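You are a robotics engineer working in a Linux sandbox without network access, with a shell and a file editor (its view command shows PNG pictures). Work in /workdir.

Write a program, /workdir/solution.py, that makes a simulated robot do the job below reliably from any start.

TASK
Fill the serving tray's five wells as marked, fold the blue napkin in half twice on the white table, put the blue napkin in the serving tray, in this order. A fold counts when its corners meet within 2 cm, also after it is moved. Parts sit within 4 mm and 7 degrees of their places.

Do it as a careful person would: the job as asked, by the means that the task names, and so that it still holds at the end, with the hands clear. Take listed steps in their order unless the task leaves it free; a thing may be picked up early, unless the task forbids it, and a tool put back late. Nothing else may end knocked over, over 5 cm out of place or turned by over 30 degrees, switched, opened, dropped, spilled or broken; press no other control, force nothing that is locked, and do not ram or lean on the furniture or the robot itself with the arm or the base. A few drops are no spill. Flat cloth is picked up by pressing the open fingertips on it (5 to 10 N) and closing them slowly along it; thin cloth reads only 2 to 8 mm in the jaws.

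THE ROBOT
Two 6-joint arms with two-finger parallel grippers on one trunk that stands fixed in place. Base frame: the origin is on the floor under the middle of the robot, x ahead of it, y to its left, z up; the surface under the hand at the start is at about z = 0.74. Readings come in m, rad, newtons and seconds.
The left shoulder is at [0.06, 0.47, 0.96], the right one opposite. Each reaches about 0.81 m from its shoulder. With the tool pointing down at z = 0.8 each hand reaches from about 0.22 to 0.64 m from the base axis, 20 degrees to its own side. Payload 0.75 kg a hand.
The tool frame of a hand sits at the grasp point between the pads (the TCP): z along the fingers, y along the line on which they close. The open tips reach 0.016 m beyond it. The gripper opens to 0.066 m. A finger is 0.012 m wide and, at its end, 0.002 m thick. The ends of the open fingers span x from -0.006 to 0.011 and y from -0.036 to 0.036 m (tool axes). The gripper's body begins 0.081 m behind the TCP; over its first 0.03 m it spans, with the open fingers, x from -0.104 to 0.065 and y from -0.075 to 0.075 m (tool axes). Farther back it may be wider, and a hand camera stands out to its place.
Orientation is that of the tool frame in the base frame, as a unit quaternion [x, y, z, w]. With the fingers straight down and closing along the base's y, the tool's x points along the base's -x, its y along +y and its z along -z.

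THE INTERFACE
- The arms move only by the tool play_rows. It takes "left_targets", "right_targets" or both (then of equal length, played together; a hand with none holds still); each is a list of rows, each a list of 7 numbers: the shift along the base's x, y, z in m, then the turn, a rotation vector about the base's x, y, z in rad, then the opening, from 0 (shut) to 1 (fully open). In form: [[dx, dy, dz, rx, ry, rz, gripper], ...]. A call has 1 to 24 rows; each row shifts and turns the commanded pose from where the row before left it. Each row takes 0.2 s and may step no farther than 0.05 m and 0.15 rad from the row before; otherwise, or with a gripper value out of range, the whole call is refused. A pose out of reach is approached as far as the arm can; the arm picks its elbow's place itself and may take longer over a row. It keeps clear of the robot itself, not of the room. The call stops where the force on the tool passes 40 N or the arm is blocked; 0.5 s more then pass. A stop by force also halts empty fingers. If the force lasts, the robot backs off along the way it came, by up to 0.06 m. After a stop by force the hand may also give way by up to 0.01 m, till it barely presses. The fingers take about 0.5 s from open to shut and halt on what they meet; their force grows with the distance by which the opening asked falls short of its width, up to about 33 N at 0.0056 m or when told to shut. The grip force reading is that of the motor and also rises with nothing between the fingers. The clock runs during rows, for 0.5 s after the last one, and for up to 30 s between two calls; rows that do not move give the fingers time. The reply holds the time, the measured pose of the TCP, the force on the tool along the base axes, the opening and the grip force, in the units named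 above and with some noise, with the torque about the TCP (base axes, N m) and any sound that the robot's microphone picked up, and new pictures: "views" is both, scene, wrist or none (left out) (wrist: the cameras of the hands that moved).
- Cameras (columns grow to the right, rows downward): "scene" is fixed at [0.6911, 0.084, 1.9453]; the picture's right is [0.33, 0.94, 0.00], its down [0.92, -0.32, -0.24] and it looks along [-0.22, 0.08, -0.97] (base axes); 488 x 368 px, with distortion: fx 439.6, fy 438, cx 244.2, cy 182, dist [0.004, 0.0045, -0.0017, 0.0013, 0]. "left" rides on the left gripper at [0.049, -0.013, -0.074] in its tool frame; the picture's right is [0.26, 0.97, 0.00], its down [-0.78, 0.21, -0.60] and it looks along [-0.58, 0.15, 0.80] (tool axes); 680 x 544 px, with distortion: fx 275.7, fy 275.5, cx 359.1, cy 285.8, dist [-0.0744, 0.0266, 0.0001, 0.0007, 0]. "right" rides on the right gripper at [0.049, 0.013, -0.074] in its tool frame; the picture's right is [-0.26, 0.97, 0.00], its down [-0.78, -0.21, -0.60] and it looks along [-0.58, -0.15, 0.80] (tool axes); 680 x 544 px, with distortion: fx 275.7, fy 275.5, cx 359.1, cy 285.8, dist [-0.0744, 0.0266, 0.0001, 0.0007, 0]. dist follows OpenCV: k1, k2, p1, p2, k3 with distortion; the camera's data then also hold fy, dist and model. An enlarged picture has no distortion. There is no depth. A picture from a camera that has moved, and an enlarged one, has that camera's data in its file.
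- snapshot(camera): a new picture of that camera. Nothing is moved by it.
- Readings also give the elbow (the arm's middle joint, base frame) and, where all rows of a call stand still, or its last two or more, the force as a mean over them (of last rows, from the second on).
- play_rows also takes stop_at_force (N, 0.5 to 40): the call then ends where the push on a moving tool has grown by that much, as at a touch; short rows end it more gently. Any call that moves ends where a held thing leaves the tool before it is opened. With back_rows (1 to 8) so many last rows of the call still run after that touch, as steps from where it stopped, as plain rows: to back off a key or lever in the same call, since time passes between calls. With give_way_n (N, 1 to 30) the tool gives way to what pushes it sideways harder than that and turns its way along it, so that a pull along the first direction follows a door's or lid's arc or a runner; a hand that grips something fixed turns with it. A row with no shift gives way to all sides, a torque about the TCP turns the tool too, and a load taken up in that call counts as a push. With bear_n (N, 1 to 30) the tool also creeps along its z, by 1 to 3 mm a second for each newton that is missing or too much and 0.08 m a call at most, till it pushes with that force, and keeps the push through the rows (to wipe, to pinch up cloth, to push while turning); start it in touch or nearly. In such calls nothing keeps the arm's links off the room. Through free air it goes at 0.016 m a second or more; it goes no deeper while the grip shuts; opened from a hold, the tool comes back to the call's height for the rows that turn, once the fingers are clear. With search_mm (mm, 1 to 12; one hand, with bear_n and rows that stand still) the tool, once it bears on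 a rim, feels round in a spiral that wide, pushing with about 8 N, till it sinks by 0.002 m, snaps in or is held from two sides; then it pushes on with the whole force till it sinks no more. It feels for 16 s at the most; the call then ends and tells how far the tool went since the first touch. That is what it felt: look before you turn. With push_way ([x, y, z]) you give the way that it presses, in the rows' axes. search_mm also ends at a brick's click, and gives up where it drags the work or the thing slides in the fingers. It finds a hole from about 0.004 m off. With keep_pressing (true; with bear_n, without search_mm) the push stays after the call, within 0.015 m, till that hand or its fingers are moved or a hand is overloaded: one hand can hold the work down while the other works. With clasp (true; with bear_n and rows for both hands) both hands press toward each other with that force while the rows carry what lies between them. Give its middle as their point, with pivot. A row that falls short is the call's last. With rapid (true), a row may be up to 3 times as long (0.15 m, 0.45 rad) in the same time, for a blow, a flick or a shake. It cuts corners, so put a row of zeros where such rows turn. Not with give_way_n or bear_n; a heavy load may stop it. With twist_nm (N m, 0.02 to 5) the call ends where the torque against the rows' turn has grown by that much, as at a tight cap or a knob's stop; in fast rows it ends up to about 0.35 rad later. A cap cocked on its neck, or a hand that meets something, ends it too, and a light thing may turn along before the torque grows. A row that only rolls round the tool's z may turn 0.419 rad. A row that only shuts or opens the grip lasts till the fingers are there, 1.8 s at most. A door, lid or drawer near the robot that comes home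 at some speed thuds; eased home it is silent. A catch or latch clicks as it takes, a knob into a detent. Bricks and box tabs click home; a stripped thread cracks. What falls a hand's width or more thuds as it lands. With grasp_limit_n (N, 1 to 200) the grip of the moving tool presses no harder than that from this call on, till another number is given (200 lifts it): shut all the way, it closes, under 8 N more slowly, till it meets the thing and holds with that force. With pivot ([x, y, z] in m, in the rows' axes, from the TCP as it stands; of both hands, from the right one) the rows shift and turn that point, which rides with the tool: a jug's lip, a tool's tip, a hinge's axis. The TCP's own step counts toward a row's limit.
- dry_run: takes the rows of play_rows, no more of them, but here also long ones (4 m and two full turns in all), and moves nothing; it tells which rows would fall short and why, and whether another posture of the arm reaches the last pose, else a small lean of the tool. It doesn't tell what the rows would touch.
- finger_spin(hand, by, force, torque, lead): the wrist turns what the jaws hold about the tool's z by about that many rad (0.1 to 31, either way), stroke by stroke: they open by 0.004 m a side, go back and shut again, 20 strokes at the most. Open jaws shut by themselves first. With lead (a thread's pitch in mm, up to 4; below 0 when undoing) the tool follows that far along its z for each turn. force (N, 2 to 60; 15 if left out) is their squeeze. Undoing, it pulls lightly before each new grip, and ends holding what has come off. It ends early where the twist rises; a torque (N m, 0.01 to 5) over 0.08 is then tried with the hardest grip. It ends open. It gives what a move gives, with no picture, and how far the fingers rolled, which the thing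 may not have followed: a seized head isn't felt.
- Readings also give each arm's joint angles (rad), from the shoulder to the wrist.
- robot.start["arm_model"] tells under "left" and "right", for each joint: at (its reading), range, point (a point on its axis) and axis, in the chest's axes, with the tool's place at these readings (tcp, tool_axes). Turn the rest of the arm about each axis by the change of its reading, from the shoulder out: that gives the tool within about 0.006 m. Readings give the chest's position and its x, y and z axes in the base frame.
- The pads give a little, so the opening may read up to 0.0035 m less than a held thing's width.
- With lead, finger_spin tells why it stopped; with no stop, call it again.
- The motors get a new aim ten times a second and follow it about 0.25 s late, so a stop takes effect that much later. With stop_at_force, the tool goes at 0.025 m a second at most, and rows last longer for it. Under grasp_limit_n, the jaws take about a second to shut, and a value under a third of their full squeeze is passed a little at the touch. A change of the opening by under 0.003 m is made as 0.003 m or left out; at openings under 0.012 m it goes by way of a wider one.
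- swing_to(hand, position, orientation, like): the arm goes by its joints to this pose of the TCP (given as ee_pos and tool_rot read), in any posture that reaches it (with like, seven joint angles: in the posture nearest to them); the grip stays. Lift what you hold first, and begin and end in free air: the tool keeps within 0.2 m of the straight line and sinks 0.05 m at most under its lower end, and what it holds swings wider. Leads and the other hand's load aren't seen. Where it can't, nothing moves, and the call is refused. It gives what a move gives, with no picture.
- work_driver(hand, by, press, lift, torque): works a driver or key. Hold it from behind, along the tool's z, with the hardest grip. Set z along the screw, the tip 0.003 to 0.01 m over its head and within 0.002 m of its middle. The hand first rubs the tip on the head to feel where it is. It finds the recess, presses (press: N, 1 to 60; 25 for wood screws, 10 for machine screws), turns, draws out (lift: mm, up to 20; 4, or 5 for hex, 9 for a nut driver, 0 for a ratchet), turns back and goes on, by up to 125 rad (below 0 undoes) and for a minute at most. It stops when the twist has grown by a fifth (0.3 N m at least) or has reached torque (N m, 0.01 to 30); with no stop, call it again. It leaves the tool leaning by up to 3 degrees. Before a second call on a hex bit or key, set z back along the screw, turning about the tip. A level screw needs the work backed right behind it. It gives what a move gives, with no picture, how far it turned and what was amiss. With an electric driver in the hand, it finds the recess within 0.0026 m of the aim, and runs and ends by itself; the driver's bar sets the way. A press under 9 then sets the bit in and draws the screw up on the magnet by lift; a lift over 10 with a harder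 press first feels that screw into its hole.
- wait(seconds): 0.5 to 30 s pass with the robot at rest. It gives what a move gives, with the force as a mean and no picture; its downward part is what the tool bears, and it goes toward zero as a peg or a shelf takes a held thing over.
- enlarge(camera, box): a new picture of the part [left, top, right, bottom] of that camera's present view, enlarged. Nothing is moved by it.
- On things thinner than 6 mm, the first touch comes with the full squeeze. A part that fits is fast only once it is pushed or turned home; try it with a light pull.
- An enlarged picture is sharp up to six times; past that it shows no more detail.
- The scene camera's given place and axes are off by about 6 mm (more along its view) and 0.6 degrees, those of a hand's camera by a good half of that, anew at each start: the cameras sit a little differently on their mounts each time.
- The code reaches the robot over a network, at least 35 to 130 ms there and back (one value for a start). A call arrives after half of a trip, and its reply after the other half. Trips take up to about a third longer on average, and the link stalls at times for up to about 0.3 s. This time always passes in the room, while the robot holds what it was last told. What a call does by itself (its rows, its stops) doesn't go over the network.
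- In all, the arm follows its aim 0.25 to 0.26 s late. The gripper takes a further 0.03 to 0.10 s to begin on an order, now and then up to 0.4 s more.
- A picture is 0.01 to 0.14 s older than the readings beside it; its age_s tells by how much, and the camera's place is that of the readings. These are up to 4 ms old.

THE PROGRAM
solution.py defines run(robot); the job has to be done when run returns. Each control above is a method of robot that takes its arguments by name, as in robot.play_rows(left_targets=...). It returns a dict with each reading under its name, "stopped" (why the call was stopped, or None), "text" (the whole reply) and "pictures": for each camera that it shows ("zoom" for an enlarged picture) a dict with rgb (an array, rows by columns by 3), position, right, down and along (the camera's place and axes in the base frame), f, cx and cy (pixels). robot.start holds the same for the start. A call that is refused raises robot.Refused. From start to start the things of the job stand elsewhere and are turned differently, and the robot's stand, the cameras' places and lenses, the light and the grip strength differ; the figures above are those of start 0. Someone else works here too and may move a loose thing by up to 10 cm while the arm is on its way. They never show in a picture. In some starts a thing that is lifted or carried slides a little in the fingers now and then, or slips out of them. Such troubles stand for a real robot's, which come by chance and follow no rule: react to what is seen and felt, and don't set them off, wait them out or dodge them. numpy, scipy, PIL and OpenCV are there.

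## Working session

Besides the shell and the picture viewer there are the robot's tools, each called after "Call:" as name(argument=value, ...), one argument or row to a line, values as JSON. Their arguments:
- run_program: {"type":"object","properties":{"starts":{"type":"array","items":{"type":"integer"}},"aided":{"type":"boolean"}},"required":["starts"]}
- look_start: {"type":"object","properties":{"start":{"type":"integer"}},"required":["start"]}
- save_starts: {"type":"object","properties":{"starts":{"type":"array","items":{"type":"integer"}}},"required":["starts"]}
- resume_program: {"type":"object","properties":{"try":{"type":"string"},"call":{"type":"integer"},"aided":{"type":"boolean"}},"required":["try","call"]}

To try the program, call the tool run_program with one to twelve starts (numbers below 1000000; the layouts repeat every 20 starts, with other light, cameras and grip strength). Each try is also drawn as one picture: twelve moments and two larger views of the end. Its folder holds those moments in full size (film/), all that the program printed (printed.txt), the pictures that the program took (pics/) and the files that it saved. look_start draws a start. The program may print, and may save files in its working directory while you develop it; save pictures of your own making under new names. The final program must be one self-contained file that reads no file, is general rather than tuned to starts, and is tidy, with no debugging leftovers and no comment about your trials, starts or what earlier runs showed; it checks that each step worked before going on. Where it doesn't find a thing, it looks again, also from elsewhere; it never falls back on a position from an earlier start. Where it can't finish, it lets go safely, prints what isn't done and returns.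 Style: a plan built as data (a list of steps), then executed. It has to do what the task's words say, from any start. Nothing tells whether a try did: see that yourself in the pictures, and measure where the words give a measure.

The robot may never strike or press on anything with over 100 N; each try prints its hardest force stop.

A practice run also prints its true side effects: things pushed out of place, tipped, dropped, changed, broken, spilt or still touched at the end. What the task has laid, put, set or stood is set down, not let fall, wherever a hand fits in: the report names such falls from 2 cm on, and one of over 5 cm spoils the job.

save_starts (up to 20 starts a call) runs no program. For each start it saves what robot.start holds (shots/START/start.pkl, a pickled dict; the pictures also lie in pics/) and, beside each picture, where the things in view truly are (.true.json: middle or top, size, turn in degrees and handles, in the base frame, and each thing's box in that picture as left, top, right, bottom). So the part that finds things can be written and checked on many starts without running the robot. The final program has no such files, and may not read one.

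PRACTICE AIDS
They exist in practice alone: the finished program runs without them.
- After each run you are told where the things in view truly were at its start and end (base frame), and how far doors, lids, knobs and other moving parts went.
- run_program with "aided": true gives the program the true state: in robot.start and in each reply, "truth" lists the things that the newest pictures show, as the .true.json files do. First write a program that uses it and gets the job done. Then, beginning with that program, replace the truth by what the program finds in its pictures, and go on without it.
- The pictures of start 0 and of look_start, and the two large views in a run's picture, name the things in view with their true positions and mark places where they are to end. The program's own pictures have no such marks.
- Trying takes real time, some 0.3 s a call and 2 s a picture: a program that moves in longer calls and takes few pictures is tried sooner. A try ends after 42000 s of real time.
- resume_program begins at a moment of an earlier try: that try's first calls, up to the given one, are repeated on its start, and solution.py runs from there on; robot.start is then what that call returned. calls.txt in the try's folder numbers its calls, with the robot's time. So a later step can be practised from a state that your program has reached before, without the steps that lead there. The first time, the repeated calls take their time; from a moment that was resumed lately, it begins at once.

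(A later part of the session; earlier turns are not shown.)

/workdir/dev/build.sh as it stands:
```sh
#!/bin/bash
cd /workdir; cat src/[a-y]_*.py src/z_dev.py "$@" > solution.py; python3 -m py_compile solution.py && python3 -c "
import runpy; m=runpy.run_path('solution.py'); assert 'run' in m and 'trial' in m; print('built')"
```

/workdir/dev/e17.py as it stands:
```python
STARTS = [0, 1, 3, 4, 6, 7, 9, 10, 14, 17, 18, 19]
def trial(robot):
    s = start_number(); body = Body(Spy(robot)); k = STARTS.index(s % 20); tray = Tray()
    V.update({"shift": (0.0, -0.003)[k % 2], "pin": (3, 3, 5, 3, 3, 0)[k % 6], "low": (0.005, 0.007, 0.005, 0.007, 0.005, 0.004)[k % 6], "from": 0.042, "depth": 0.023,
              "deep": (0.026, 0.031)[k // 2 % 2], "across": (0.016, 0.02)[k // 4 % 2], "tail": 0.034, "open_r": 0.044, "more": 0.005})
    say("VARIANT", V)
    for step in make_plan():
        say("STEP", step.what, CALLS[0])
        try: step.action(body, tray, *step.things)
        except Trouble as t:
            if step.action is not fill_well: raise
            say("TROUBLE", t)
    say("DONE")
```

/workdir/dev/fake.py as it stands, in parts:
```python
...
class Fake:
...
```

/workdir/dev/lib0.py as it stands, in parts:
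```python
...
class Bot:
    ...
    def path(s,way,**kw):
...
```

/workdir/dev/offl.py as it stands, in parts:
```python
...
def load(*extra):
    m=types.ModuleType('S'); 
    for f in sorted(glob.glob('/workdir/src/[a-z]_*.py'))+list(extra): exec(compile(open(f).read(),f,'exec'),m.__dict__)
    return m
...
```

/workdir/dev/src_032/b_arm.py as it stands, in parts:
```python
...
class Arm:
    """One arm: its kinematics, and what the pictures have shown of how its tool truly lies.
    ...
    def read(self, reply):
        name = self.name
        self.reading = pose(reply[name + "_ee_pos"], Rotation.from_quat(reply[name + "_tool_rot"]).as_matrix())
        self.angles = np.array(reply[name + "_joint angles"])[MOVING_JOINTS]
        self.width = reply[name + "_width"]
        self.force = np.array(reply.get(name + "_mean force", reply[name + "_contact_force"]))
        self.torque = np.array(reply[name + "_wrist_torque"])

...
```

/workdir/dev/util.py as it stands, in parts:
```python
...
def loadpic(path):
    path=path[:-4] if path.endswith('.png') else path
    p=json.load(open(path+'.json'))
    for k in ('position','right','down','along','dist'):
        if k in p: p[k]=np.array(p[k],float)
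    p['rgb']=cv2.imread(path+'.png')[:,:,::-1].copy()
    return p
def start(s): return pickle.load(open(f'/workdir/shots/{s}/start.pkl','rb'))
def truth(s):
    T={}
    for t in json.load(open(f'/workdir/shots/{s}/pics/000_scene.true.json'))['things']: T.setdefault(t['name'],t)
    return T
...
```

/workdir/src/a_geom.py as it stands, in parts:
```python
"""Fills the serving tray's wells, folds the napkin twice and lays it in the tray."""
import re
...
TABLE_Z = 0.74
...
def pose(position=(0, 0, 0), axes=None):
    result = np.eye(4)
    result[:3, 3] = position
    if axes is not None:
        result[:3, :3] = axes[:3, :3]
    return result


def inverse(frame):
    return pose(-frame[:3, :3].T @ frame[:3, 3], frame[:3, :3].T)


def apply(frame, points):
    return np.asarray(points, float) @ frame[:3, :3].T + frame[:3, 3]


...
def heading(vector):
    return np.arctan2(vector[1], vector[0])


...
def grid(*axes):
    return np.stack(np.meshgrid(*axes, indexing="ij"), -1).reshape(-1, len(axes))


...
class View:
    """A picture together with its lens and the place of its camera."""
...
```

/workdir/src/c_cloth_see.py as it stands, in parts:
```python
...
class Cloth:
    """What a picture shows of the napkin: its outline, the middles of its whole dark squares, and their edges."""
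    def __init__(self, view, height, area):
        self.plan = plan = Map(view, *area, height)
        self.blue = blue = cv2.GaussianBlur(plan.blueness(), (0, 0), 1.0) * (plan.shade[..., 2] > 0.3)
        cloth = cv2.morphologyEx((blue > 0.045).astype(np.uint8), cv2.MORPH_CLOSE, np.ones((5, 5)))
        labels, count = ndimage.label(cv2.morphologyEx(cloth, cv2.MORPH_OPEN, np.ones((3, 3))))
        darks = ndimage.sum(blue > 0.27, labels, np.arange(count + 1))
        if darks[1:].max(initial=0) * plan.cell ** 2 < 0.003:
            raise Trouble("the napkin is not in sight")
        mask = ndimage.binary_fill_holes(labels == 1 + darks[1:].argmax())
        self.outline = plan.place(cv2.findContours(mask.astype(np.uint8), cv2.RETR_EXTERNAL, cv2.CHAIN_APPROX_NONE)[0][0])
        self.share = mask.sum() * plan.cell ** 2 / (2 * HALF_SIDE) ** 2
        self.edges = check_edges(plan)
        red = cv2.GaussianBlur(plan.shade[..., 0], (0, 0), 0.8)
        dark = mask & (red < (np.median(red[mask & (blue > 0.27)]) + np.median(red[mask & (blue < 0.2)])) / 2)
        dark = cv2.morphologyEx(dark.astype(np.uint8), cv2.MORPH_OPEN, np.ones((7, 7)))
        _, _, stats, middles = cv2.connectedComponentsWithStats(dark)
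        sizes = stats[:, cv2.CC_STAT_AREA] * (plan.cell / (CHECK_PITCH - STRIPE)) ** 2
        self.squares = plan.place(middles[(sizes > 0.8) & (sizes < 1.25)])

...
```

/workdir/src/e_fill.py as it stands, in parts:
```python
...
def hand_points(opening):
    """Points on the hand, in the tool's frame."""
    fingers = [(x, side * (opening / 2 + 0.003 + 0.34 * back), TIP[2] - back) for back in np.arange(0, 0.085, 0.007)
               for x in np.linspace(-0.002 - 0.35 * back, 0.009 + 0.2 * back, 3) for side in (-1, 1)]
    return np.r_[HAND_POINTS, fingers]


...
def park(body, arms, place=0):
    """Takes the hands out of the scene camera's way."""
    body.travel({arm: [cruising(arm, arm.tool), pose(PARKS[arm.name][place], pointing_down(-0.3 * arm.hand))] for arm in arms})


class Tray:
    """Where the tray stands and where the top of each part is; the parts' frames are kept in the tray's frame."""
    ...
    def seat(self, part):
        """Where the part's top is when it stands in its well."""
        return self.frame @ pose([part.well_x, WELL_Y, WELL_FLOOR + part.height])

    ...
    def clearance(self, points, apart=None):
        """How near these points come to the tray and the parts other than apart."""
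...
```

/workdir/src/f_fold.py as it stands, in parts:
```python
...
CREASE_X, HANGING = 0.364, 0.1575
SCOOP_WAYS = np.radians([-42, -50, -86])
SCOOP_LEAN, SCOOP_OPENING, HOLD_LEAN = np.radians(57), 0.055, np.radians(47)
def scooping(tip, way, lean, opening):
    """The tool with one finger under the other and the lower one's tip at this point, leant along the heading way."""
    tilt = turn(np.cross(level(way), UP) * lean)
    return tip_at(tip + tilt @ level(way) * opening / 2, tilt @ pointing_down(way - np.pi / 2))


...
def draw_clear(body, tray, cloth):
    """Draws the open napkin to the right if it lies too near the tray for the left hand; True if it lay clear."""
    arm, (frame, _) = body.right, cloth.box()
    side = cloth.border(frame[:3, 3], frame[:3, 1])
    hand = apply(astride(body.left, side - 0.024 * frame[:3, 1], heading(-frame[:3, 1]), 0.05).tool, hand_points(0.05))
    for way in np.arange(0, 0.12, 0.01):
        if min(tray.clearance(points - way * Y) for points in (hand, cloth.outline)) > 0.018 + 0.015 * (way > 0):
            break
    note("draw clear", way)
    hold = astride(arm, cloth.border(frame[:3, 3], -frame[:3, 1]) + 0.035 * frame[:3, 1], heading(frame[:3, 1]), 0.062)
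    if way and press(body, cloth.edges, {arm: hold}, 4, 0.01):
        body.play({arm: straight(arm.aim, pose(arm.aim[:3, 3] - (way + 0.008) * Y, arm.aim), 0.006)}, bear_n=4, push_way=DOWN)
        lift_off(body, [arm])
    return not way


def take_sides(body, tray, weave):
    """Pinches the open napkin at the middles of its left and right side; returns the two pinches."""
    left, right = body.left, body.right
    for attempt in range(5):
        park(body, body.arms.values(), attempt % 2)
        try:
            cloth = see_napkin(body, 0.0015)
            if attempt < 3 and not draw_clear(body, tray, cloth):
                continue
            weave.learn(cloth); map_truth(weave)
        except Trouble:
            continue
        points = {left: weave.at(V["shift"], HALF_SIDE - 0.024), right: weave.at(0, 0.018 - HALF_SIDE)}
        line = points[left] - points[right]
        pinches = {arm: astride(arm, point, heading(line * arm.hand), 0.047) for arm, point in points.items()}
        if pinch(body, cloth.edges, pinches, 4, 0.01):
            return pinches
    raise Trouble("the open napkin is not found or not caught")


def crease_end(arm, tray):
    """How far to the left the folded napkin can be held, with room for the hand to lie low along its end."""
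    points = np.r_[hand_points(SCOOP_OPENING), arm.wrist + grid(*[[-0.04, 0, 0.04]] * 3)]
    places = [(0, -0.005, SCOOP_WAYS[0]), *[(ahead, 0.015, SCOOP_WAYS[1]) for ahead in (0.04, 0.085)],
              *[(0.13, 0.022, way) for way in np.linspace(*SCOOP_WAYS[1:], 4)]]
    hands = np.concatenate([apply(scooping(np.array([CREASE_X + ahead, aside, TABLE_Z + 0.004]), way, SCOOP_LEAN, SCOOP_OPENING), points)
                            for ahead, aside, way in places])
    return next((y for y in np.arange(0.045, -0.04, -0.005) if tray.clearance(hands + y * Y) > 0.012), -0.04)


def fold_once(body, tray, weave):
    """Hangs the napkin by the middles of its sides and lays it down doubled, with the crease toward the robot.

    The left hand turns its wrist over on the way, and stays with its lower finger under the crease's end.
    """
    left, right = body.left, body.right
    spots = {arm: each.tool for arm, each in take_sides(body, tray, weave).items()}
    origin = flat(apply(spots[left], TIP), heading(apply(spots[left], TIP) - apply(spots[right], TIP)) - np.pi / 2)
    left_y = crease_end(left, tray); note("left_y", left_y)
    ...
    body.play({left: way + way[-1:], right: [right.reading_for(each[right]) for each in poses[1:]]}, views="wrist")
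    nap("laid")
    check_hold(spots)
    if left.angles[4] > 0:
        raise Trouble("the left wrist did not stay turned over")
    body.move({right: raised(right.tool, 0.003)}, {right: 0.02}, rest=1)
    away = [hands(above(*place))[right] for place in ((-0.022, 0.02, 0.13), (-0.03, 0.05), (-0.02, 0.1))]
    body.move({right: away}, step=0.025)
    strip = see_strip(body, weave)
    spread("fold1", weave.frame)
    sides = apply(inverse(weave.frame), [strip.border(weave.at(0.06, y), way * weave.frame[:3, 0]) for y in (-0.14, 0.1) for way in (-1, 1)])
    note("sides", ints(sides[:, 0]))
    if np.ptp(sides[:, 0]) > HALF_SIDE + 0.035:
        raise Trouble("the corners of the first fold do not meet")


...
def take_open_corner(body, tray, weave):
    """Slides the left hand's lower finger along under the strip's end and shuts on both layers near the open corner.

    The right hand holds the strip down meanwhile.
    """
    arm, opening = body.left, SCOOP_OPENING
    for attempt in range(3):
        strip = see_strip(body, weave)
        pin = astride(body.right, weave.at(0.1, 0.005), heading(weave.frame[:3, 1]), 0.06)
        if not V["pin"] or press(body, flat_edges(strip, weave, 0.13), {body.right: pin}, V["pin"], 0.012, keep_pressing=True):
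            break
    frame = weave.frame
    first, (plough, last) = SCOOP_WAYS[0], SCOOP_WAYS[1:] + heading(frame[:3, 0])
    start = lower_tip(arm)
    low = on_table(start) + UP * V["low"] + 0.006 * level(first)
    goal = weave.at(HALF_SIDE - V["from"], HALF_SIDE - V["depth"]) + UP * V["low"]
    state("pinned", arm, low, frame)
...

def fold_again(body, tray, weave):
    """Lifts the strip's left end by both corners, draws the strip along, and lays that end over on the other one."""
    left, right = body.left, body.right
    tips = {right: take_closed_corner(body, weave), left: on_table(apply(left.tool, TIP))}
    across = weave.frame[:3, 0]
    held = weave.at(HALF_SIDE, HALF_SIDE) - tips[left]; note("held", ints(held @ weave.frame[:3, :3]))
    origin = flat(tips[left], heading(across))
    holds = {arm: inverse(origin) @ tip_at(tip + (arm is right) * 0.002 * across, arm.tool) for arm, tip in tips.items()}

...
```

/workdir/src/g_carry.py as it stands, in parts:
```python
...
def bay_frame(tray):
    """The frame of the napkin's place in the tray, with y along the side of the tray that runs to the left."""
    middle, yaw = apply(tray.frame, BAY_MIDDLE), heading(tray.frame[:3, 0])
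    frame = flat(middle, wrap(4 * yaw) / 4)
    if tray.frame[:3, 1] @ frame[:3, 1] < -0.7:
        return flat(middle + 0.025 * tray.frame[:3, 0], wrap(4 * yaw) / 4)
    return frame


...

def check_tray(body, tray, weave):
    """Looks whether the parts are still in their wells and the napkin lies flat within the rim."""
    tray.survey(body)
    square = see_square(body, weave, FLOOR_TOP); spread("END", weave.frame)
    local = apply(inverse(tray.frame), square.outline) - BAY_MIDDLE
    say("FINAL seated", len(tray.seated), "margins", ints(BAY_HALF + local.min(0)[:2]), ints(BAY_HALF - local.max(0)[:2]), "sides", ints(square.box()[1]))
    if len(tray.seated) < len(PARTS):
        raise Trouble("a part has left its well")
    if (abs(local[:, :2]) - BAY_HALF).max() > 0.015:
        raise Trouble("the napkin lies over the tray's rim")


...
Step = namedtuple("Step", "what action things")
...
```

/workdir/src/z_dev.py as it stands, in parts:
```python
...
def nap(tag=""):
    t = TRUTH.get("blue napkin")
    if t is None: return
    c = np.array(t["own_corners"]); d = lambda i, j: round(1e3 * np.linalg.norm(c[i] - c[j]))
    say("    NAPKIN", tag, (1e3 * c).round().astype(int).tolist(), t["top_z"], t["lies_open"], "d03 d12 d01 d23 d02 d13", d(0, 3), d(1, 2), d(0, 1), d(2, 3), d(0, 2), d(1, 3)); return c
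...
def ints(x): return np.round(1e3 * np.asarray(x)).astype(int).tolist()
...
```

```bash
cd /workdir && cat > dev/t35.py <<'EOF'
"""offline: cloth steps on the kinematic stand-in with a seated tray; usage t35.py EXTRA STARTS"""
import sys; sys.path.insert(0,'dev')
import numpy as np, offl, fake, util, synth
S=offl.load(sys.argv[1]); quiet=len(sys.argv)>3
S.Arm.take_bearings=lambda *a,**k: np.eye(4)
P=synth.picture; F=S.flat
real_see=S.see_napkin; real_plan=S.make_plan; real_end=S.crease_end
for n in map(int,sys.argv[2].split(',')):
    print('=====',n); T=util.truth(n); S.start_number=lambda:n; S.STARTS=[n]
    tr=[t for t in __import__('json').load(open(__import__('glob').glob(f'shots/{n}/pics/*scene.true.json')[0])) if t['name']=='serving tray'][0] if False else None
    row=[l for l in open('dev/layouts.txt').read().split('== ')[n+1].split('\n') if 'serving tray' in l][0]
    c=eval(row[row.index('['):row.index(']')+1]); yaw=np.radians(float(row.split()[-1]))
    oc=np.array(T['blue napkin']['own_corners']); f0=F(oc.mean(0),S.heading(oc[3]-oc[0]+oc[2]-oc[1]))
    st={'stage':0,'y':0.045,'drag':0}
    def survey(self,body):
        self.frame=F(c,yaw); self.tops={p:S.inverse(self.frame)@self.seat(p) for p in S.PARTS}; self.seated=set(S.PARTS); st['tray']=self; S.park(body,body.arms.values())
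    S.Tray.survey=survey
    def see(body,h):
        who=sys._getframe(1).f_code.co_name
        if who=='take_sides': pic=P(S.pose([0,-st['drag'],0])@f0); st['drag']+=0.06
        elif who=='see_strip': pic=P(F((0.357,st['y']-0.14),0.01),(0,1))
        elif who=='fold_again': pic=P(F((0.357,0.10),0.0),(0,1),(-1,-0.03))
        elif sys._getframe(2).f_code.co_name=='check_tray': pic=P(S.bay_frame(st['tray'])@F((-0.09,0.09),np.pi)@S.pose([0,0,-0.74]),(-1,0),(0,1))
        else: pic=P(F((0.357,0.10),np.pi),(-1,0),(0,1))
        return S.Cloth(S.View(pic),0.74,((0.16,-0.42),(0.86,0.6)))
    S.see_napkin=see
    def end(a,t): st['y']=real_end(a,t); return st['y']
    S.crease_end=end
    S.make_plan=lambda:[S.Step('survey',lambda b,t:t.survey(b),())]+real_plan()[6:]
    f=fake.Fake(S,n,[None])
    def trace(b,r,p):
        a=b.left; room=st['tray'].clearance(S.apply(a.tool,np.r_[S.hand_points(a.width),a.wrist+S.grid(*[[-0.04,0,0.04]]*3)])) if 'tray' in st else 1
        if not quiet or room<0.012: print(f.n,round(r['t'],1),[(a.name[0],S.ints(S.apply(a.tool,S.TIP)),np.degrees(a.angles).round().astype(int).tolist()) for a in p],'room',round(1e3*room))
    S.trace=trace
    S.say=(lambda *a: print(*a) if any(k in str(a) for k in ('left_y','draw clear','room','FINAL','FOLD2','TROUBLE','DONE')) else None) if quiet else print
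    S.trial(f)
EOF
python3 dev/t35.py dev/e17.py 19 2>&1 | cut -c1-220
```

```text
===== 19
VARIANT {'shift': 0.0, 'pin': 3, 'low': 0.005, 'from': 0.042, 'depth': 0.023, 'deep': 0.026, 'across': 0.016, 'tail': 0.034, 'open_r': 0.044, 'more': 0.005}
STEP survey 0
1 3.7 [('l', [236, 559, 987], [-27, -30, 129, 0, 80, -10]), ('r', [236, -500, 986], [-10, -34, 131, 0, 82, 7])] room 273
STEP fold the napkin in half 1
2 4.8 [('l', [237, 558, 982], [-26, -29, 129, 0, 80, -9]), ('r', [237, -497, 982], [-9, -33, 132, 0, 82, 8])] room 269
    draw clear 0.0
3 8.7 [('l', [541, 112, 845], [31, 50, 52, 18, 70, -70]), ('r', [513, -214, 845], [30, 38, 71, 0, 70, -56])] room 120
4 10.0 [('l', [537, 98, 758], [32, 59, 50, 19, 63, -70]), ('r', [507, -221, 752], [29, 47, 74, 0, 60, -55])] room 54
5 12.3 [('l', [533, 102, 741], [32, 60, 51, 19, 62, -71]), ('r', [506, -219, 741], [30, 48, 74, 0, 59, -55])] room 39
    pressed left [-2.6  2.   1.3] [0.6 0.7 0. ]
    pressed right [-2.9 -1.6  1.3] [-0.5  0.8  0. ]
6 15.6 [('l', [533, 102, 741], [32, 60, 51, 19, 62, -71]), ('r', [506, -219, 741], [30, 48, 74, 0, 59, -55])] room 39
    closed left [-2.6  2.   1. ] WIDTH 2.0
    closed right [-2.9 -1.6  1. ] WIDTH 2.0
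    left_y 0.045
7 16.9 [('l', [542, 95, 809], [32, 54, 50, 18, 66, -69]), ('r', [517, -215, 803], [29, 42, 73, 0, 64, -55])] room 102
8 20.6 [('l', [579, 43, 927], [36, 45, 49, 15, 52, -62]), ('r', [584, -275, 931], [22, 37, 56, -3, 78, -68])] room 204
9 23.3 [('l', [579, 43, 942], [37, 34, 80, 46, 11, -122])] room 178
10 25.3 [('l', [580, 43, 929], [42, 35, 87, 45, -12, -121])] room 161
11 29.2 [('l', [366, 40, 763], [60, 36, 113, 45, -18, -121]), ('r', [367, -270, 756], [39, 21, 128, -27, 21, -27])] room 138
12 30.1 [('r', [368, -267, 766], [39, 19, 128, -26, 21, -27])] room 138
13 32.0 [('r', [352, -270, 851], [35, 9, 117, 0, 51, -55])] room 138
14 35.7 [('r', [240, -500, 991], [-10, -34, 131, 0, 82, 8])] room 138
    sides [1, 182, 0, 181]
STEP take the folded napkin's open corner 14
15 36.8 [('r', [234, -498, 978], [-9, -33, 132, 0, 82, 7])] room 138
16 40.5 [('r', [460, -85, 846], [44, 46, 55, 0, 77, -47])] room 138
17 41.8 [('r', [457, -92, 754], [44, 54, 59, 0, 68, -46])] room 138
18 44.3 [('r', [455, -91, 741], [44, 55, 59, 0, 66, -46])] room 138
    pressed right [-2.  -2.   1.3] [-0.6  0.7  0. ]
19 46.0 [('l', [381, 25, 773], [61, 39, 113, 30, -33, -105])] room 141
WARN call 20 {'hands': np.float64(0.03)}
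20 51.1 [('l', [510, 49, 778], [41, 45, 98, -19, -22, -77])] room 49
WARN call 21 {'hands': np.float64(0.039)}
21 53.6 [('l', [496, 50, 769], [30, 51, 84, -94, -44, -33])] room 38
WARN call 22 {'hands': np.float64(0.042)}
22 55.5 [('l', [492, 66, 748], [31, 50, 84, -109, -39, -21])] room 29
23 57.0 [('r', [463, -85, 862], [44, 46, 54, 0, 78, -46])] room 29
STEP fold the napkin in half again 23
24 60.7 [('r', [237, -499, 986], [-10, -34, 131, 0, 82, 7])] room 29
25 64.6 [('r', [329, 68, 836], [73, 38, 87, -59, 31, 85])] room 29
26 65.9 [('r', [362, 81, 767], [69, 50, 78, -61, 28, 86])] room 29
27 68.6 [('r', [357, 78, 741], [70, 52, 78, -64, 28, 90])] room 29
    pressed right [-1.3 -2.5 -3. ] [-0.8  0.4 -0. ]
28 71.9 [('r', [370, 57, 741], [67, 50, 83, -69, 25, 94])] room 29
    closed right [-1.3 -2.5 -3.2] WIDTH 2.0
    held [44, 21, 0]
29 73.2 [('r', [380, 69, 816], [67, 43, 82, -58, 27, 81]), ('l', [494, 66, 803], [31, 43, 85, -114, -40, -14])] room 62
    hands 47 [-114, 3, 13] [-114.  -40.  -14.] [-58.  27.  81.]
30 75.3 [('r', [371, 138, 939], [71, 48, 47, -32, 53, 50]), ('l', [493, 142, 942], [22, 24, 90, -127, -54, -2])] room 113
    hands 62 [-122, -4, -3] [-127.  -54.   -2.] [-32.  53.  50.]
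31 78.4 [('r', [378, -17, 813], [63, 32, 103, -74, 22, 96]), ('l', [496, -18, 821], [38, 50, 68, -124, -41, 4])] room 131
    hands 59 [-119, 1, -8] [-124.  -41.    4.] [-74.  22.  96.]
32 80.5 [('r', [377, -52, 756], [61, 37, 110, -106, 21, 129]), ('l', [495, -50, 761], [41, 61, 57, -124, -38, 6])] room 136
    hands 60 [-119, -2, -6] [-124.  -38.    6.] [-106.   21.  129.]
33 81.8 [('r', [391, -68, 766], [58, 34, 112, -114, 20, 134])] room 136
34 83.3 [('r', [394, -65, 852], [58, 22, 112, -79, 18, 97])] room 136
35 86.6 [('r', [240, -501, 989], [-10, -33, 131, 0, 82, 7])] room 136
36 87.9 [('l', [496, -67, 782], [42, 62, 53, -128, -40, 12])] room 157
37 89.4 [('l', [499, -70, 886], [42, 52, 52, -135, -46, 21])] room 208
38 91.1 [('l', [494, 142, 946], [22, 23, 90, -127, -54, -3])] room 116
39 93.1 [('l', [359, 252, 993], [36, 2, 97, 0, 79, -56])] room 158
40 96.8 [('l', [239, 561, 988], [-27, -29, 128, 0, 80, -9]), ('r', [234, -496, 980], [-9, -33, 132, 0, 82, 8])] room 275
FOLD2 misses closed, open [[0, 1], [1, 1]]
STEP lay the napkin in the tray 40
41 97.9 [('l', [235, 556, 981], [-26, -29, 130, 0, 80, -10]), ('r', [240, -502, 988], [-10, -33, 131, 0, 82, 7])] room 274
42 99.0 [('l', [240, 562, 988], [-27, -29, 128, 0, 80, -9]), ('r', [234, -496, 980], [-9, -33, 132, 0, 82, 8])] room 276
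    stack [446, 9] [181, 181] 0.0
43 102.7 [('l', [448, 83, 846], [45, 45, 59, 0, 75, 45])] room 147
44 104.0 [('l', [447, 94, 764], [44, 51, 63, 0, 67, 44])] room 108
45 107.1 [('l', [444, 91, 741], [44, 54, 63, 0, 65, 44])] room 95
    pressed left [-2.4  2.3  1.3] [ 0.6  0.7 -0. ]
46 110.4 [('l', [444, 62, 741], [46, 58, 53, 0, 70, 46])] room 117
    closed left [-2.4  2.3  1. ] WIDTH 2.0
    room 38 [35, 52, 62, 62, 62, 62, 62, 62, 62, 62, 62, 62, 62, 62, 62, 62, 62, 62, 62, 62, 62, 62, 62, 62, 62, 62, 62, 62, 54, 45, 36, 27, 18]
47 113.3 [('l', [514, 139, 813], [36, 50, 54, 0, 74, 16])] room 94
48 115.8 [('l', [577, 231, 810], [25, 53, 49, 0, 76, -4])] room 47
49 118.1 [('l', [609, 326, 820], [15, 51, 51, 0, 76, -7])] room 74
50 120.6 [('l', [630, 409, 762], [6, 58, 49, 0, 72, -13])] room 16
51 121.9 [('l', [638, 431, 765], [4, 60, 46, 0, 74, -15])] room 19
52 123.4 [('l', [643, 431, 866], [4, 50, 44, 0, 80, -15])] room 107
STEP check the filled tray 52
53 126.7 [('l', [236, 560, 987], [-27, -30, 129, 0, 80, -10]), ('r', [240, -502, 989], [-10, -33, 131, 0, 82, 7])] room 277
54 127.8 [('l', [238, 557, 982], [-26, -29, 129, 0, 80, -9]), ('r', [234, -496, 980], [-9, -33, 132, 0, 82, 8])] room 273
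FINAL seated 5 margins [49, 23] [50, 24] sides [183, 183]
DONE
```

```bash
cd /workdir && sed -i 's/weave.at(0.1, 0.005)/weave.at(0.1, -0.03)/' src/f_fold.py && (python3 dev/t35.py dev/e17.py 0,1,2,3,4,5,6,7,8,9 q > /tmp/a.txt 2>&1 & python3 dev/t35.py dev/e17.py 10,11,12,13,14,15,16,17,18,19 q > /tmp/b.txt 2>&1; wait; cat /tmp/a.txt /tmp/b.txt | cut -c1-200)
```

```text
===== 0
    draw clear 0.03
    draw clear 0.0
    left_y 0.02000000000000001
FOLD2 misses closed, open [[0, 1], [1, 1]]
    room 36 [35, 57, 62, 62, 62, 62, 62, 62, 62, 62, 62, 62, 62, 62, 62, 62, 62, 62, 62, 62, 62, 62, 62, 62, 62, 62, 62, 58, 48, 38, 28, 18]
56 136.0 [('l', [614, 394, 757], [8, 56, 55, 0, 69, 4])] room 11
FINAL seated 5 margins [49, 24] [51, 24] sides [182, 182]
DONE
===== 1
    draw clear 0.0
    left_y 0.045
FOLD2 misses closed, open [[0, 1], [1, 1]]
    room 38 [35, 49, 62, 62, 62, 62, 62, 62, 62, 62, 62, 62, 62, 62, 62, 62, 62, 62, 62, 62, 62, 62, 62, 62, 62, 62, 62, 62, 62, 58, 48, 38, 28, 18]
FINAL seated 5 margins [51, 24] [49, 24] sides [182, 182]
DONE
===== 2
    draw clear 0.0
    left_y 0.030000000000000006
22 55.3 [('l', [492, 51, 748], [32, 51, 81, -110, -38, -18])] room 8
23 56.8 [('r', [464, -136, 859], [40, 38, 69, 0, 72, -50])] room 8
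24 60.5 [('r', [237, -499, 986], [-10, -34, 131, 0, 82, 7])] room 8
25 64.4 [('r', [328, 54, 836], [72, 35, 91, -62, 30, 89])] room 8
26 65.7 [('r', [362, 66, 767], [69, 48, 83, -65, 27, 91])] room 8
27 68.4 [('r', [357, 63, 741], [69, 50, 83, -69, 26, 95])] room 8
28 71.7 [('r', [370, 42, 741], [67, 48, 87, -74, 24, 99])] room 8
FOLD2 misses closed, open [[0, 1], [1, 1]]
    room 38 [35, 53, 62, 62, 62, 62, 62, 62, 62, 62, 62, 62, 62, 62, 62, 62, 62, 62, 62, 62, 62, 62, 62, 62, 62, 57, 48, 38, 28, 18]
50 120.0 [('l', [522, 398, 756], [9, 39, 89, 0, 52, 11])] room 10
FINAL seated 5 margins [51, 24] [49, 24] sides [182, 182]
DONE
===== 3
    draw clear 0.0
    left_y 0.04
22 55.3 [('l', [492, 61, 748], [31, 51, 83, -109, -39, -20])] room 6
23 56.8 [('r', [464, -126, 860], [41, 39, 66, 0, 73, -49])] room 6
24 60.5 [('r', [237, -499, 986], [-10, -34, 131, 0, 82, 7])] room 6
25 64.4 [('r', [328, 64, 836], [72, 37, 89, -60, 31, 86])] room 6
26 65.7 [('r', [362, 76, 767], [69, 49, 80, -62, 28, 88])] room 6
27 68.4 [('r', [357, 73, 741], [69, 52, 80, -66, 27, 91])] room 6
28 71.7 [('r', [370, 52, 741], [67, 50, 84, -71, 25, 96])] room 6
FOLD2 misses closed, open [[0, 1], [1, 1]]
    room 38 [35, 55, 62, 62, 62, 62, 62, 62, 62, 62, 62, 62, 62, 62, 62, 62, 62, 62, 62, 62, 62, 62, 62, 62, 62, 62, 62, 62, 55, 46, 37, 27, 18]
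50 120.6 [('l', [505, 418, 756], [7, 36, 95, 0, 49, 19])] room 10
FINAL seated 5 margins [51, 24] [49, 24] sides [183, 182]
DONE
===== 4
    draw clear 0.04
    draw clear 0.0
    left_y 0.04
28 71.5 [('l', [492, 61, 748], [31, 51, 83, -109, -39, -20])] room 8
29 73.0 [('r', [464, -126, 860], [41, 39, 66, 0, 73, -49])] room 8
30 76.7 [('r', [237, -499, 986], [-10, -34, 132, 0, 82, 7])] room 8
31 80.6 [('r', [328, 64, 836], [72, 37, 88, -60, 31, 86])] room 8
32 81.9 [('r', [362, 76, 767], [69, 49, 80, -62, 28, 88])] room 8
33 84.6 [('r', [357, 73, 741], [69, 52, 80, -66, 27, 91])] room 8
34 87.9 [('r', [370, 52, 741], [67, 50, 84, -71, 25, 95])] room 8
FOLD2 misses closed, open [[0, 1], [1, 1]]
    room 38 [35, 50, 62, 62, 62, 62, 62, 62, 62, 62, 62, 62, 62, 62, 62, 62, 62, 62, 62, 62, 62, 62, 62, 62, 62, 60, 50, 39, 29, 18]
56 135.8 [('l', [427, 413, 757], [9, 26, 115, 0, 40, 5])] room 11
FINAL seated 5 margins [51, 24] [49, 24] sides [182, 182]
DONE
===== 5
    draw clear 0.0
    left_y 0.045
FOLD2 misses closed, open [[0, 1], [1, 1]]
    room 38 [35, 50, 62, 62, 62, 62, 62, 62, 62, 62, 62, 62, 62, 62, 62, 62, 62, 62, 62, 62, 62, 62, 62, 62, 62, 62, 62, 62, 58, 48, 38, 28, 18]
FINAL seated 5 margins [49, 24] [51, 24] sides [182, 182]
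DONE
===== 6
    draw clear 0.05
    draw clear 0.0
    left_y 0.045
FOLD2 misses closed, open [[0, 1], [1, 1]]
    room 38 [35, 49, 62, 62, 62, 62, 62, 62, 62, 62, 62, 62, 62, 62, 62, 62, 62, 62, 62, 62, 62, 62, 62, 62, 62, 62, 62, 58, 48, 38, 28, 18]
56 136.0 [('l', [457, 436, 757], [5, 29, 108, 0, 43, 2])] room 11
FINAL seated 5 margins [51, 24] [49, 24] sides [182, 182]
DONE
===== 7
    draw clear 0.0
    left_y 0.045
FOLD2 misses closed, open [[0, 1], [1, 1]]
    room 42 [35, 49, 62, 62, 62, 62, 62, 70, 79, 87, 96, 104, 104, 104, 112, 112, 112, 112, 112, 112, 103, 95, 86, 78, 69, 62, 62, 62, 62, 62, 62, 58, 48, 38, 28, 18]
51 121.7 [('l', [450, 508, 762], [-5, 27, 111, 0, 41, -8])] room 8
FINAL seated 5 margins [75, 25] [25, 23] sides [182, 182]
DONE
===== 8
    draw clear 0.0
    left_y 0.04
22 56.3 [('l', [492, 61, 748], [31, 51, 83, -109, -39, -20])] room 8
23 57.8 [('r', [464, -126, 860], [41, 39, 66, 0, 73, -49])] room 8
24 61.5 [('r', [237, -499, 986], [-10, -34, 131, 0, 82, 7])] room 8
25 65.4 [('r', [328, 64, 836], [72, 37, 89, -60, 31, 86])] room 8
26 66.7 [('r', [362, 76, 767], [69, 49, 80, -62, 28, 88])] room 8
27 69.4 [('r', [357, 73, 741], [69, 52, 80, -66, 27, 91])] room 8
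28 72.7 [('r', [370, 52, 741], [67, 50, 84, -71, 25, 95])] room 8
FOLD2 misses closed, open [[0, 1], [1, 1]]
    room 38 [35, 51, 62, 62, 62, 62, 62, 62, 62, 62, 62, 62, 62, 62, 62, 62, 62, 62, 62, 62, 62, 62, 62, 62, 62, 61, 50, 40, 29, 18]
50 120.8 [('l', [415, 413, 757], [9, 24, 117, 0, 38, 5])] room 11
FINAL seated 5 margins [51, 24] [49, 24] sides [182, 182]
DONE
===== 9
    draw clear 0.0
    left_y 0.035
22 55.5 [('l', [492, 56, 748], [32, 51, 82, -109, -38, -19])] room 8
23 57.0 [('r', [464, -131, 860], [40, 39, 67, 0, 72, -50])] room 8
24 60.7 [('r', [237, -499, 986], [-10, -34, 131, 0, 82, 7])] room 8
25 64.6 [('r', [328, 59, 836], [72, 36, 90, -61, 30, 87])] room 8
26 65.9 [('r', [362, 71, 767], [69, 48, 81, -64, 27, 89])] room 8
27 68.6 [('r', [357, 68, 741], [69, 51, 81, -67, 27, 93])] room 8
28 71.9 [('r', [370, 47, 741], [67, 49, 86, -73, 24, 97])] room 8
FOLD2 misses closed, open [[0, 1], [1, 1]]
    room 38 [35, 50, 62, 62, 62, 62, 62, 62, 62, 62, 62, 62, 62, 62, 62, 62, 62, 62, 62, 62, 62, 62, 62, 62, 62, 55, 46, 37, 27, 18]
50 120.0 [('l', [405, 404, 756], [11, 24, 119, 0, 37, 10])] room 10
FINAL seated 5 margins [51, 24] [49, 24] sides [182, 182]
DONE
===== 10
    draw clear 0.0
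    left_y 0.045
FOLD2 misses closed, open [[0, 1], [1, 1]]
    room 37 [35, 54, 62, 62, 62, 62, 62, 62, 62, 62, 62, 62, 62, 62, 62, 62, 62, 62, 62, 62, 62, 62, 62, 62, 62, 62, 56, 46, 37, 27, 18]
50 120.0 [('l', [612, 388, 758], [8, 56, 55, 0, 69, -4])] room 12
51 121.3 [('l', [622, 410, 763], [6, 56, 54, 0, 70, -6])] room 6
FINAL seated 5 margins [50, 23] [50, 25] sides [182, 182]
DONE
===== 11
    draw clear 0.0
    left_y 0.045
FOLD2 misses closed, open [[0, 1], [1, 1]]
    room 38 [35, 53, 62, 62, 62, 62, 62, 62, 62, 62, 62, 62, 62, 62, 62, 62, 62, 62, 62, 62, 62, 62, 62, 62, 62, 62, 62, 62, 62, 56, 47, 37, 28, 18]
50 121.0 [('l', [574, 437, 757], [4, 46, 74, 0, 60, -2])] room 11
FINAL seated 5 margins [49, 24] [51, 24] sides [182, 182]
DONE
===== 12
    draw clear 0.0
    left_y 0.04
22 55.5 [('l', [492, 61, 748], [31, 51, 83, -109, -39, -20])] room 7
23 57.0 [('r', [464, -126, 860], [41, 39, 66, 0, 73, -49])] room 7
24 60.7 [('r', [237, -499, 986], [-10, -34, 132, 0, 82, 7])] room 7
25 64.6 [('r', [328, 64, 836], [72, 37, 89, -60, 31, 86])] room 7
26 65.9 [('r', [362, 76, 767], [69, 49, 80, -62, 28, 88])] room 7
27 68.6 [('r', [357, 73, 741], [69, 52, 80, -66, 27, 91])] room 7
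28 71.9 [('r', [370, 52, 741], [67, 50, 84, -71, 25, 95])] room 7
FOLD2 misses closed, open [[0, 1], [1, 1]]
    room 38 [35, 50, 62, 62, 62, 62, 62, 62, 62, 62, 62, 62, 62, 62, 62, 62, 62, 62, 62, 62, 62, 62, 62, 62, 62, 56, 47, 37, 28, 18]
50 119.8 [('l', [437, 409, 756], [9, 27, 112, 0, 41, 7])] room 10
FINAL seated 5 margins [51, 24] [49, 24] sides [182, 182]
DONE
===== 13
    draw clear 0.0
    left_y 0.045
FOLD2 misses closed, open [[0, 1], [1, 1]]
    room 36 [35, 57, 62, 62, 62, 62, 62, 62, 62, 62, 62, 62, 62, 62, 62, 62, 62, 62, 62, 62, 62, 62, 62, 62, 62, 62, 62, 62, 62, 60, 49, 39, 28, 18]
50 121.4 [('l', [611, 415, 758], [6, 55, 57, 0, 68, 8])] room 12
51 122.7 [('l', [616, 437, 774], [3, 52, 59, 0, 67, 5])] room 9
FINAL seated 5 margins [50, 23] [50, 25] sides [182, 182]
DONE
===== 14
    draw clear 0.0
    left_y 0.045
22 55.1 [('l', [492, 66, 748], [31, 50, 84, -109, -39, -21])] room 8
23 56.6 [('r', [464, -121, 860], [41, 40, 65, 0, 73, -49])] room 8
24 60.3 [('r', [237, -499, 986], [-10, -34, 132, 0, 82, 7])] room 8
25 64.2 [('r', [329, 68, 836], [72, 38, 87, -59, 31, 85])] room 8
26 65.5 [('r', [362, 81, 767], [69, 50, 78, -61, 28, 86])] room 8
27 68.2 [('r', [357, 78, 741], [70, 52, 78, -64, 28, 90])] room 8
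28 71.5 [('r', [370, 57, 741], [67, 50, 83, -69, 25, 94])] room 8
FOLD2 misses closed, open [[0, 1], [1, 1]]
    room 41 [35, 51, 62, 62, 62, 68, 77, 85, 94, 103, 112, 112, 112, 112, 121, 129, 138, 138, 138, 138, 138, 129, 121, 112, 103, 94, 85, 75, 66, 62, 62, 57, 47, 38, 28, 18]
50 120.8 [('l', [494, 475, 758], [-1, 34, 99, 0, 47, 5])] room 12
51 122.1 [('l', [496, 498, 768], [-4, 32, 99, 0, 47, 2])] room 10
FINAL seated 5 margins [75, 25] [25, 23] sides [182, 182]
DONE
===== 15
    draw clear 0.0
    left_y 0.045
22 55.1 [('l', [492, 66, 748], [31, 50, 84, -109, -39, -21])] room 8
23 56.6 [('r', [464, -121, 860], [41, 40, 65, 0, 73, -49])] room 8
24 60.3 [('r', [237, -499, 986], [-10, -34, 131, 0, 82, 7])] room 8
25 64.2 [('r', [329, 68, 836], [72, 38, 87, -59, 31, 85])] room 8
26 65.5 [('r', [362, 81, 767], [69, 50, 78, -61, 28, 86])] room 8
27 68.2 [('r', [357, 78, 741], [70, 52, 78, -64, 28, 90])] room 8
28 71.5 [('r', [370, 57, 741], [67, 50, 83, -69, 25, 94])] room 8
FOLD2 misses closed, open [[0, 1], [1, 1]]
    room 37 [35, 55, 62, 62, 62, 62, 62, 62, 62, 62, 62, 62, 62, 62, 62, 62, 62, 62, 62, 62, 62, 62, 62, 62, 62, 62, 62, 58, 48, 38, 28, 18]
50 120.2 [('l', [583, 409, 758], [7, 49, 69, 0, 62, 3])] room 12
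FINAL seated 5 margins [49, 24] [51, 24] sides [182, 182]
DONE
===== 16
    draw clear 0.0
    left_y 0.045
FOLD2 misses closed, open [[0, 1], [1, 1]]
    room 38 [35, 52, 62, 62, 62, 62, 62, 62, 62, 62, 62, 62, 62, 62, 62, 62, 62, 62, 62, 62, 62, 62, 62, 62, 62, 62, 62, 57, 47, 38, 28, 18]
50 120.4 [('l', [479, 426, 757], [6, 32, 102, 0, 46, 15])] room 11
FINAL seated 5 margins [51, 24] [49, 24] sides [182, 182]
DONE
===== 17
    draw clear 0.03
    draw clear 0.0
    left_y 0.045
28 71.1 [('l', [492, 66, 748], [31, 50, 84, -109, -39, -21])] room 10
29 72.6 [('r', [464, -121, 860], [41, 40, 65, 0, 73, -49])] room 10
30 76.3 [('r', [237, -499, 986], [-10, -34, 131, 0, 82, 7])] room 10
31 80.2 [('r', [329, 68, 836], [73, 38, 87, -59, 31, 85])] room 10
32 81.5 [('r', [362, 81, 767], [69, 50, 78, -61, 28, 86])] room 10
33 84.2 [('r', [357, 78, 741], [70, 52, 78, -64, 28, 90])] room 10
34 87.5 [('r', [370, 57, 741], [67, 50, 83, -69, 25, 94])] room 10
FOLD2 misses closed, open [[0, 1], [1, 1]]
    room 37 [35, 54, 62, 62, 62, 62, 62, 62, 62, 62, 62, 62, 62, 62, 62, 62, 62, 62, 62, 62, 62, 62, 62, 62, 62, 62, 62, 54, 45, 36, 27, 18]
FINAL seated 5 margins [49, 24] [51, 24] sides [182, 182]
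DONE
===== 18
    draw clear 0.0
    left_y 0.04
22 55.1 [('l', [492, 61, 748], [31, 51, 83, -109, -39, -20])] room 9
23 56.6 [('r', [464, -126, 860], [41, 39, 66, 0, 73, -49])] room 9
24 60.3 [('r', [237, -499, 986], [-10, -34, 131, 0, 82, 7])] room 9
25 64.2 [('r', [328, 64, 836], [72, 37, 89, -60, 31, 86])] room 9
26 65.5 [('r', [362, 76, 767], [69, 49, 80, -62, 28, 88])] room 9
27 68.2 [('r', [357, 73, 741], [69, 52, 80, -66, 27, 92])] room 9
28 71.5 [('r', [370, 52, 741], [67, 50, 84, -71, 25, 96])] room 9
FOLD2 misses closed, open [[0, 1], [1, 1]]
    room 38 [35, 51, 62, 62, 62, 62, 62, 62, 62, 62, 62, 62, 62, 62, 62, 62, 62, 62, 62, 62, 62, 62, 62, 62, 60, 49, 39, 28, 18]
51 120.7 [('l', [477, 418, 763], [7, 31, 103, 0, 45, -6])] room 6
FINAL seated 5 margins [50, 23] [50, 25] sides [182, 183]
DONE
===== 19
    draw clear 0.0
    left_y 0.045
FOLD2 misses closed, open [[0, 1], [1, 1]]
    room 38 [35, 52, 62, 62, 62, 62, 62, 62, 62, 62, 62, 62, 62, 62, 62, 62, 62, 62, 62, 62, 62, 62, 62, 62, 62, 62, 62, 62, 54, 45, 36, 27, 18]
FINAL seated 5 margins [49, 23] [50, 24] sides [183, 183]
DONE
```

```bash
cd /workdir && python3 - <<'EOF'
p='src/f_fold.py'; s=open(p).read()
old=s[s.index("def crease_end"):s.index("def fold_once")]
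new='''def crease_end(arm, tray):
    """How far to the left the folded napkin can be held, with room for the hand to lie low along its end."""
    def hand(ahead, way, lean=SCOOP_LEAN, opening=SCOOP_OPENING):
        tool = scooping(np.array([CREASE_X + ahead, 0.17 * ahead, TABLE_Z + 0.004]), way, lean, opening)
        return apply(tool, np.r_[hand_points(opening), arm.wrist + grid(*[[-0.04, 0, 0.04]] * 3)])

    points = np.concatenate([hand(0, SCOOP_WAYS[0]), hand(0.04, SCOOP_WAYS[1]), hand(0.085, SCOOP_WAYS[1]),
                             *[hand(0.13, way) for way in np.linspace(*SCOOP_WAYS[1:], 4)], hand(0.13, SCOOP_WAYS[2], HOLD_LEAN, 0)])
    return next((y for y in np.arange(0.045, -0.04, -0.005) if tray.clearance(points + y * Y) > 0.016), -0.04)


'''
s=s.replace(old,new); open(p,'w').write(s)
p='src/g_carry.py'; s=open(p).read(); s=s.replace("middle + 0.025 * tray","middle + 0.035 * tray"); open(p,'w').write(s)
EOF
(python3 dev/t35.py dev/e17.py 0,2,3,7 q > /tmp/a.txt 2>&1 & python3 dev/t35.py dev/e17.py 14,15,17,18 q > /tmp/b.txt 2>&1; wait; cat /tmp/a.txt /tmp/b.txt | cut -c1-200); dev/build.sh dev/e17.py
```

```text
===== 0
    draw clear 0.03
    draw clear 0.0
    left_y -0.009999999999999974
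FOLD2 misses closed, open [[0, 1], [1, 1]]
    room 36 [35, 57, 62, 62, 62, 62, 62, 62, 62, 62, 62, 62, 62, 62, 62, 62, 62, 62, 62, 62, 62, 62, 62, 62, 62, 62, 62, 58, 48, 38, 28, 18]
56 136.0 [('l', [614, 394, 757], [8, 56, 55, 0, 69, 4])] room 11
FINAL seated 5 margins [49, 24] [51, 24] sides [182, 182]
DONE
===== 2
    draw clear 0.0
    left_y 0.015000000000000013
FOLD2 misses closed, open [[0, 1], [1, 1]]
    room 38 [35, 53, 62, 62, 62, 62, 62, 62, 62, 62, 62, 62, 62, 62, 62, 62, 62, 62, 62, 62, 62, 62, 62, 62, 62, 57, 48, 38, 28, 18]
50 120.0 [('l', [522, 398, 756], [9, 39, 89, 0, 52, 11])] room 10
FINAL seated 5 margins [51, 24] [49, 24] sides [182, 182]
DONE
===== 3
    draw clear 0.0
    left_y 0.02000000000000001
FOLD2 misses closed, open [[0, 1], [1, 1]]
    room 38 [35, 55, 62, 62, 62, 62, 62, 62, 62, 62, 62, 62, 62, 62, 62, 62, 62, 62, 62, 62, 62, 62, 62, 62, 62, 62, 62, 62, 55, 46, 37, 27, 18]
50 120.8 [('l', [505, 418, 756], [7, 36, 95, 0, 49, 19])] room 10
FINAL seated 5 margins [51, 24] [49, 24] sides [183, 182]
DONE
===== 7
    draw clear 0.0
    left_y 0.04
FOLD2 misses closed, open [[0, 1], [1, 1]]
    room 43 [35, 50, 62, 62, 62, 62, 62, 70, 79, 87, 96, 104, 104, 104, 112, 112, 112, 112, 112, 112, 112, 103, 95, 86, 78, 69, 62, 62, 62, 62, 62, 59, 49, 39, 28, 18]
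51 121.7 [('l', [441, 508, 764], [-6, 26, 113, 0, 40, -9])] room 8
FINAL seated 5 margins [85, 25] [15, 23] sides [182, 182]
DONE
===== 14
    draw clear 0.0
    left_y 0.035
FOLD2 misses closed, open [[0, 1], [1, 1]]
    room 40 [35, 51, 62, 62, 62, 68, 77, 86, 94, 103, 112, 112, 112, 112, 112, 112, 112, 112, 104, 104, 104, 104, 95, 87, 78, 69, 62, 62, 62, 62, 62, 56, 46, 37, 27, 18]
50 120.8 [('l', [483, 474, 757], [-1, 32, 102, 0, 46, 5])] room 11
51 122.1 [('l', [486, 497, 767], [-4, 31, 102, 0, 46, 2])] room 10
FINAL seated 5 margins [85, 25] [15, 23] sides [182, 182]
DONE
===== 15
    draw clear 0.0
    left_y 0.02000000000000001
FOLD2 misses closed, open [[0, 1], [1, 1]]
    room 37 [35, 55, 62, 62, 62, 62, 62, 62, 62, 62, 62, 62, 62, 62, 62, 62, 62, 62, 62, 62, 62, 62, 62, 62, 62, 62, 62, 58, 48, 38, 28, 18]
50 120.4 [('l', [583, 409, 758], [7, 49, 69, 0, 62, 3])] room 12
FINAL seated 5 margins [49, 24] [51, 24] sides [182, 182]
DONE
===== 17
    draw clear 0.03
    draw clear 0.0
    left_y 0.030000000000000006
FOLD2 misses closed, open [[0, 1], [1, 1]]
    room 37 [35, 54, 62, 62, 62, 62, 62, 62, 62, 62, 62, 62, 62, 62, 62, 62, 62, 62, 62, 62, 62, 62, 62, 62, 62, 62, 62, 54, 45, 36, 27, 18]
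FINAL seated 5 margins [49, 24] [51, 24] sides [182, 182]
DONE
===== 18
    draw clear 0.0
    left_y 0.02500000000000001
FOLD2 misses closed, open [[0, 1], [1, 1]]
    room 38 [35, 51, 62, 62, 62, 62, 62, 62, 62, 62, 62, 62, 62, 62, 62, 62, 62, 62, 62, 62, 62, 62, 62, 62, 60, 49, 39, 28, 18]
51 120.7 [('l', [477, 418, 763], [7, 31, 103, 0, 45, -6])] room 6
FINAL seated 5 margins [50, 23] [50, 25] sides [182, 183]
DONE
built
```

```bash
cd /workdir && cat > dev/t36.py <<'EOF'
"""offline: rough napkin finding on the saved overview pictures"""
import sys; sys.path.insert(0,'dev')
import numpy as np, offl, util, time, glob
S=offl.load()
for n in range(20):
    st=offl.start(n); t=time.time(); c=S.Cloth(S.View(st['pictures']['scene']),0.7415,S.WORK_AREA); oc=np.array(util.truth(n)['blue napkin']['own_corners'])
    print(n,S.ints(c.outline.min(0)[:2]-oc.min(0)[:2]),S.ints(c.outline.max(0)[:2]-oc.max(0)[:2]),round(c.share,2),round(time.time()-t,1))
for f in sorted(glob.glob('runs/032_start1*/pics/0[2-5]*_scene.png'))[:14]:
    try: c=S.Cloth(S.View(util.loadpic(f)),0.745,S.WORK_AREA); print(f,S.ints(c.outline.min(0)[:2]),S.ints(c.outline.max(0)[:2]),round(c.share,2))
    except S.Trouble as t: print(f,t)
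EOF
python3 dev/t36.py
```

```text
0 [-58, -18] [3, -13] 0.98 0.2
1 [-7, -14] [-1, -52] 0.86 0.2
2 [2, -16] [6, -12] 0.98 0.2
3 [-6, -16] [6, -11] 0.97 0.2
4 [7, 6] [8, 4] 1.0 0.2
5 [1, 8] [15, 16] 1.01 0.2
6 [-2, -5] [6, 1] 0.91 0.2
7 [-7, 0] [0, -2] 0.95 0.2
8 [-9, 3] [-6, 1] 0.87 0.2
9 [-15, -1] [2, -8] 0.9 0.2
10 [-12, -23] [-9, -21] 1.01 0.2
11 [8, 18] [6, 11] 0.97 0.2
12 [53, -5] [-6, -9] 0.77 0.2
13 [-14, 17] [-6, 18] 0.97 0.2
14 [25, -5] [-3, -7] 0.76 0.2
15 [15, -7] [26, -1] 0.98 0.2
16 [-4, 7] [0, 8] 0.99 0.2
17 [17, -2] [31, 5] 0.98 0.2
18 [-98, -6] [11, -4] 1.02 0.2
19 [-7, -9] [-1, -6] 0.96 0.2
runs/032_start1/pics/033_scene.png [356, -96] [566, 221] 0.41
runs/032_start1/pics/035_scene.png [358, -92] [550, 102] 0.19
runs/032_start1/pics/036_scene.png [351, -100] [542, 82] 0.15
runs/032_start1/pics/053_scene.png [354, -73] [542, 105] 0.18
runs/032_start1/pics/055_scene.png [350, -54] [539, 141] 0.2
runs/032_start19/pics/033_scene.png [342, -103] [541, 186] 0.35
runs/032_start19/pics/035_scene.png [350, -103] [544, 85] 0.18
runs/032_start19/pics/036_scene.png [353, -105] [544, 79] 0.14
runs/032_start19/pics/053_scene.png the napkin is not in sight
runs/032_start19/pics/055_scene.png [345, -50] [527, 129] 0.14
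```

```bash
cd /workdir && python3 - <<'EOF'
p='src/c_cloth_see.py'; s=open(p).read()
s=s.replace('''        cloth = cv2.morphologyEx((blue > 0.045).astype(np.uint8), cv2.MORPH_CLOSE, np.ones((5, 5)))
''','''        squares = cv2.morphologyEx((blue > 0.27).astype(np.uint8), cv2.MORPH_OPEN, np.ones((5, 5)))
        cloth = cv2.morphologyEx((blue > 0.045) * cv2.dilate(squares, np.ones((45, 45))), cv2.MORPH_CLOSE, np.ones((5, 5)))
''')
open(p,'w').write(s)
EOF
python3 dev/t36.py | head -20; dev/build.sh dev/e17.py
```

```text
0 [-17, -18] [3, -13] 0.97 0.2
1 [-7, -14] [-1, -52] 0.86 0.2
2 [2, -16] [6, -12] 0.98 0.2
3 [-6, -16] [6, -11] 0.97 0.2
4 [7, 6] [8, 4] 1.0 0.2
5 [1, 8] [15, 16] 1.01 0.2
6 [-2, -5] [6, 1] 0.91 0.2
7 [-7, 0] [0, -7] 0.95 0.2
8 [-9, 3] [-6, 1] 0.87 0.2
9 [-7, -1] [2, -8] 0.89 0.2
10 [-12, -23] [-9, -21] 1.01 0.2
11 [8, 18] [6, 11] 0.97 0.2
12 [53, -5] [-6, -9] 0.77 0.2
13 [-14, 17] [-6, 18] 0.97 0.2
14 [25, -5] [-3, -7] 0.76 0.2
15 [15, -7] [26, -1] 0.98 0.2
16 [-4, 7] [0, 8] 0.99 0.2
17 [17, -2] [31, 5] 0.98 0.2
18 [16, -6] [11, -4] 0.98 0.2
19 [-7, -9] [-1, -6] 0.96 0.2
built
```

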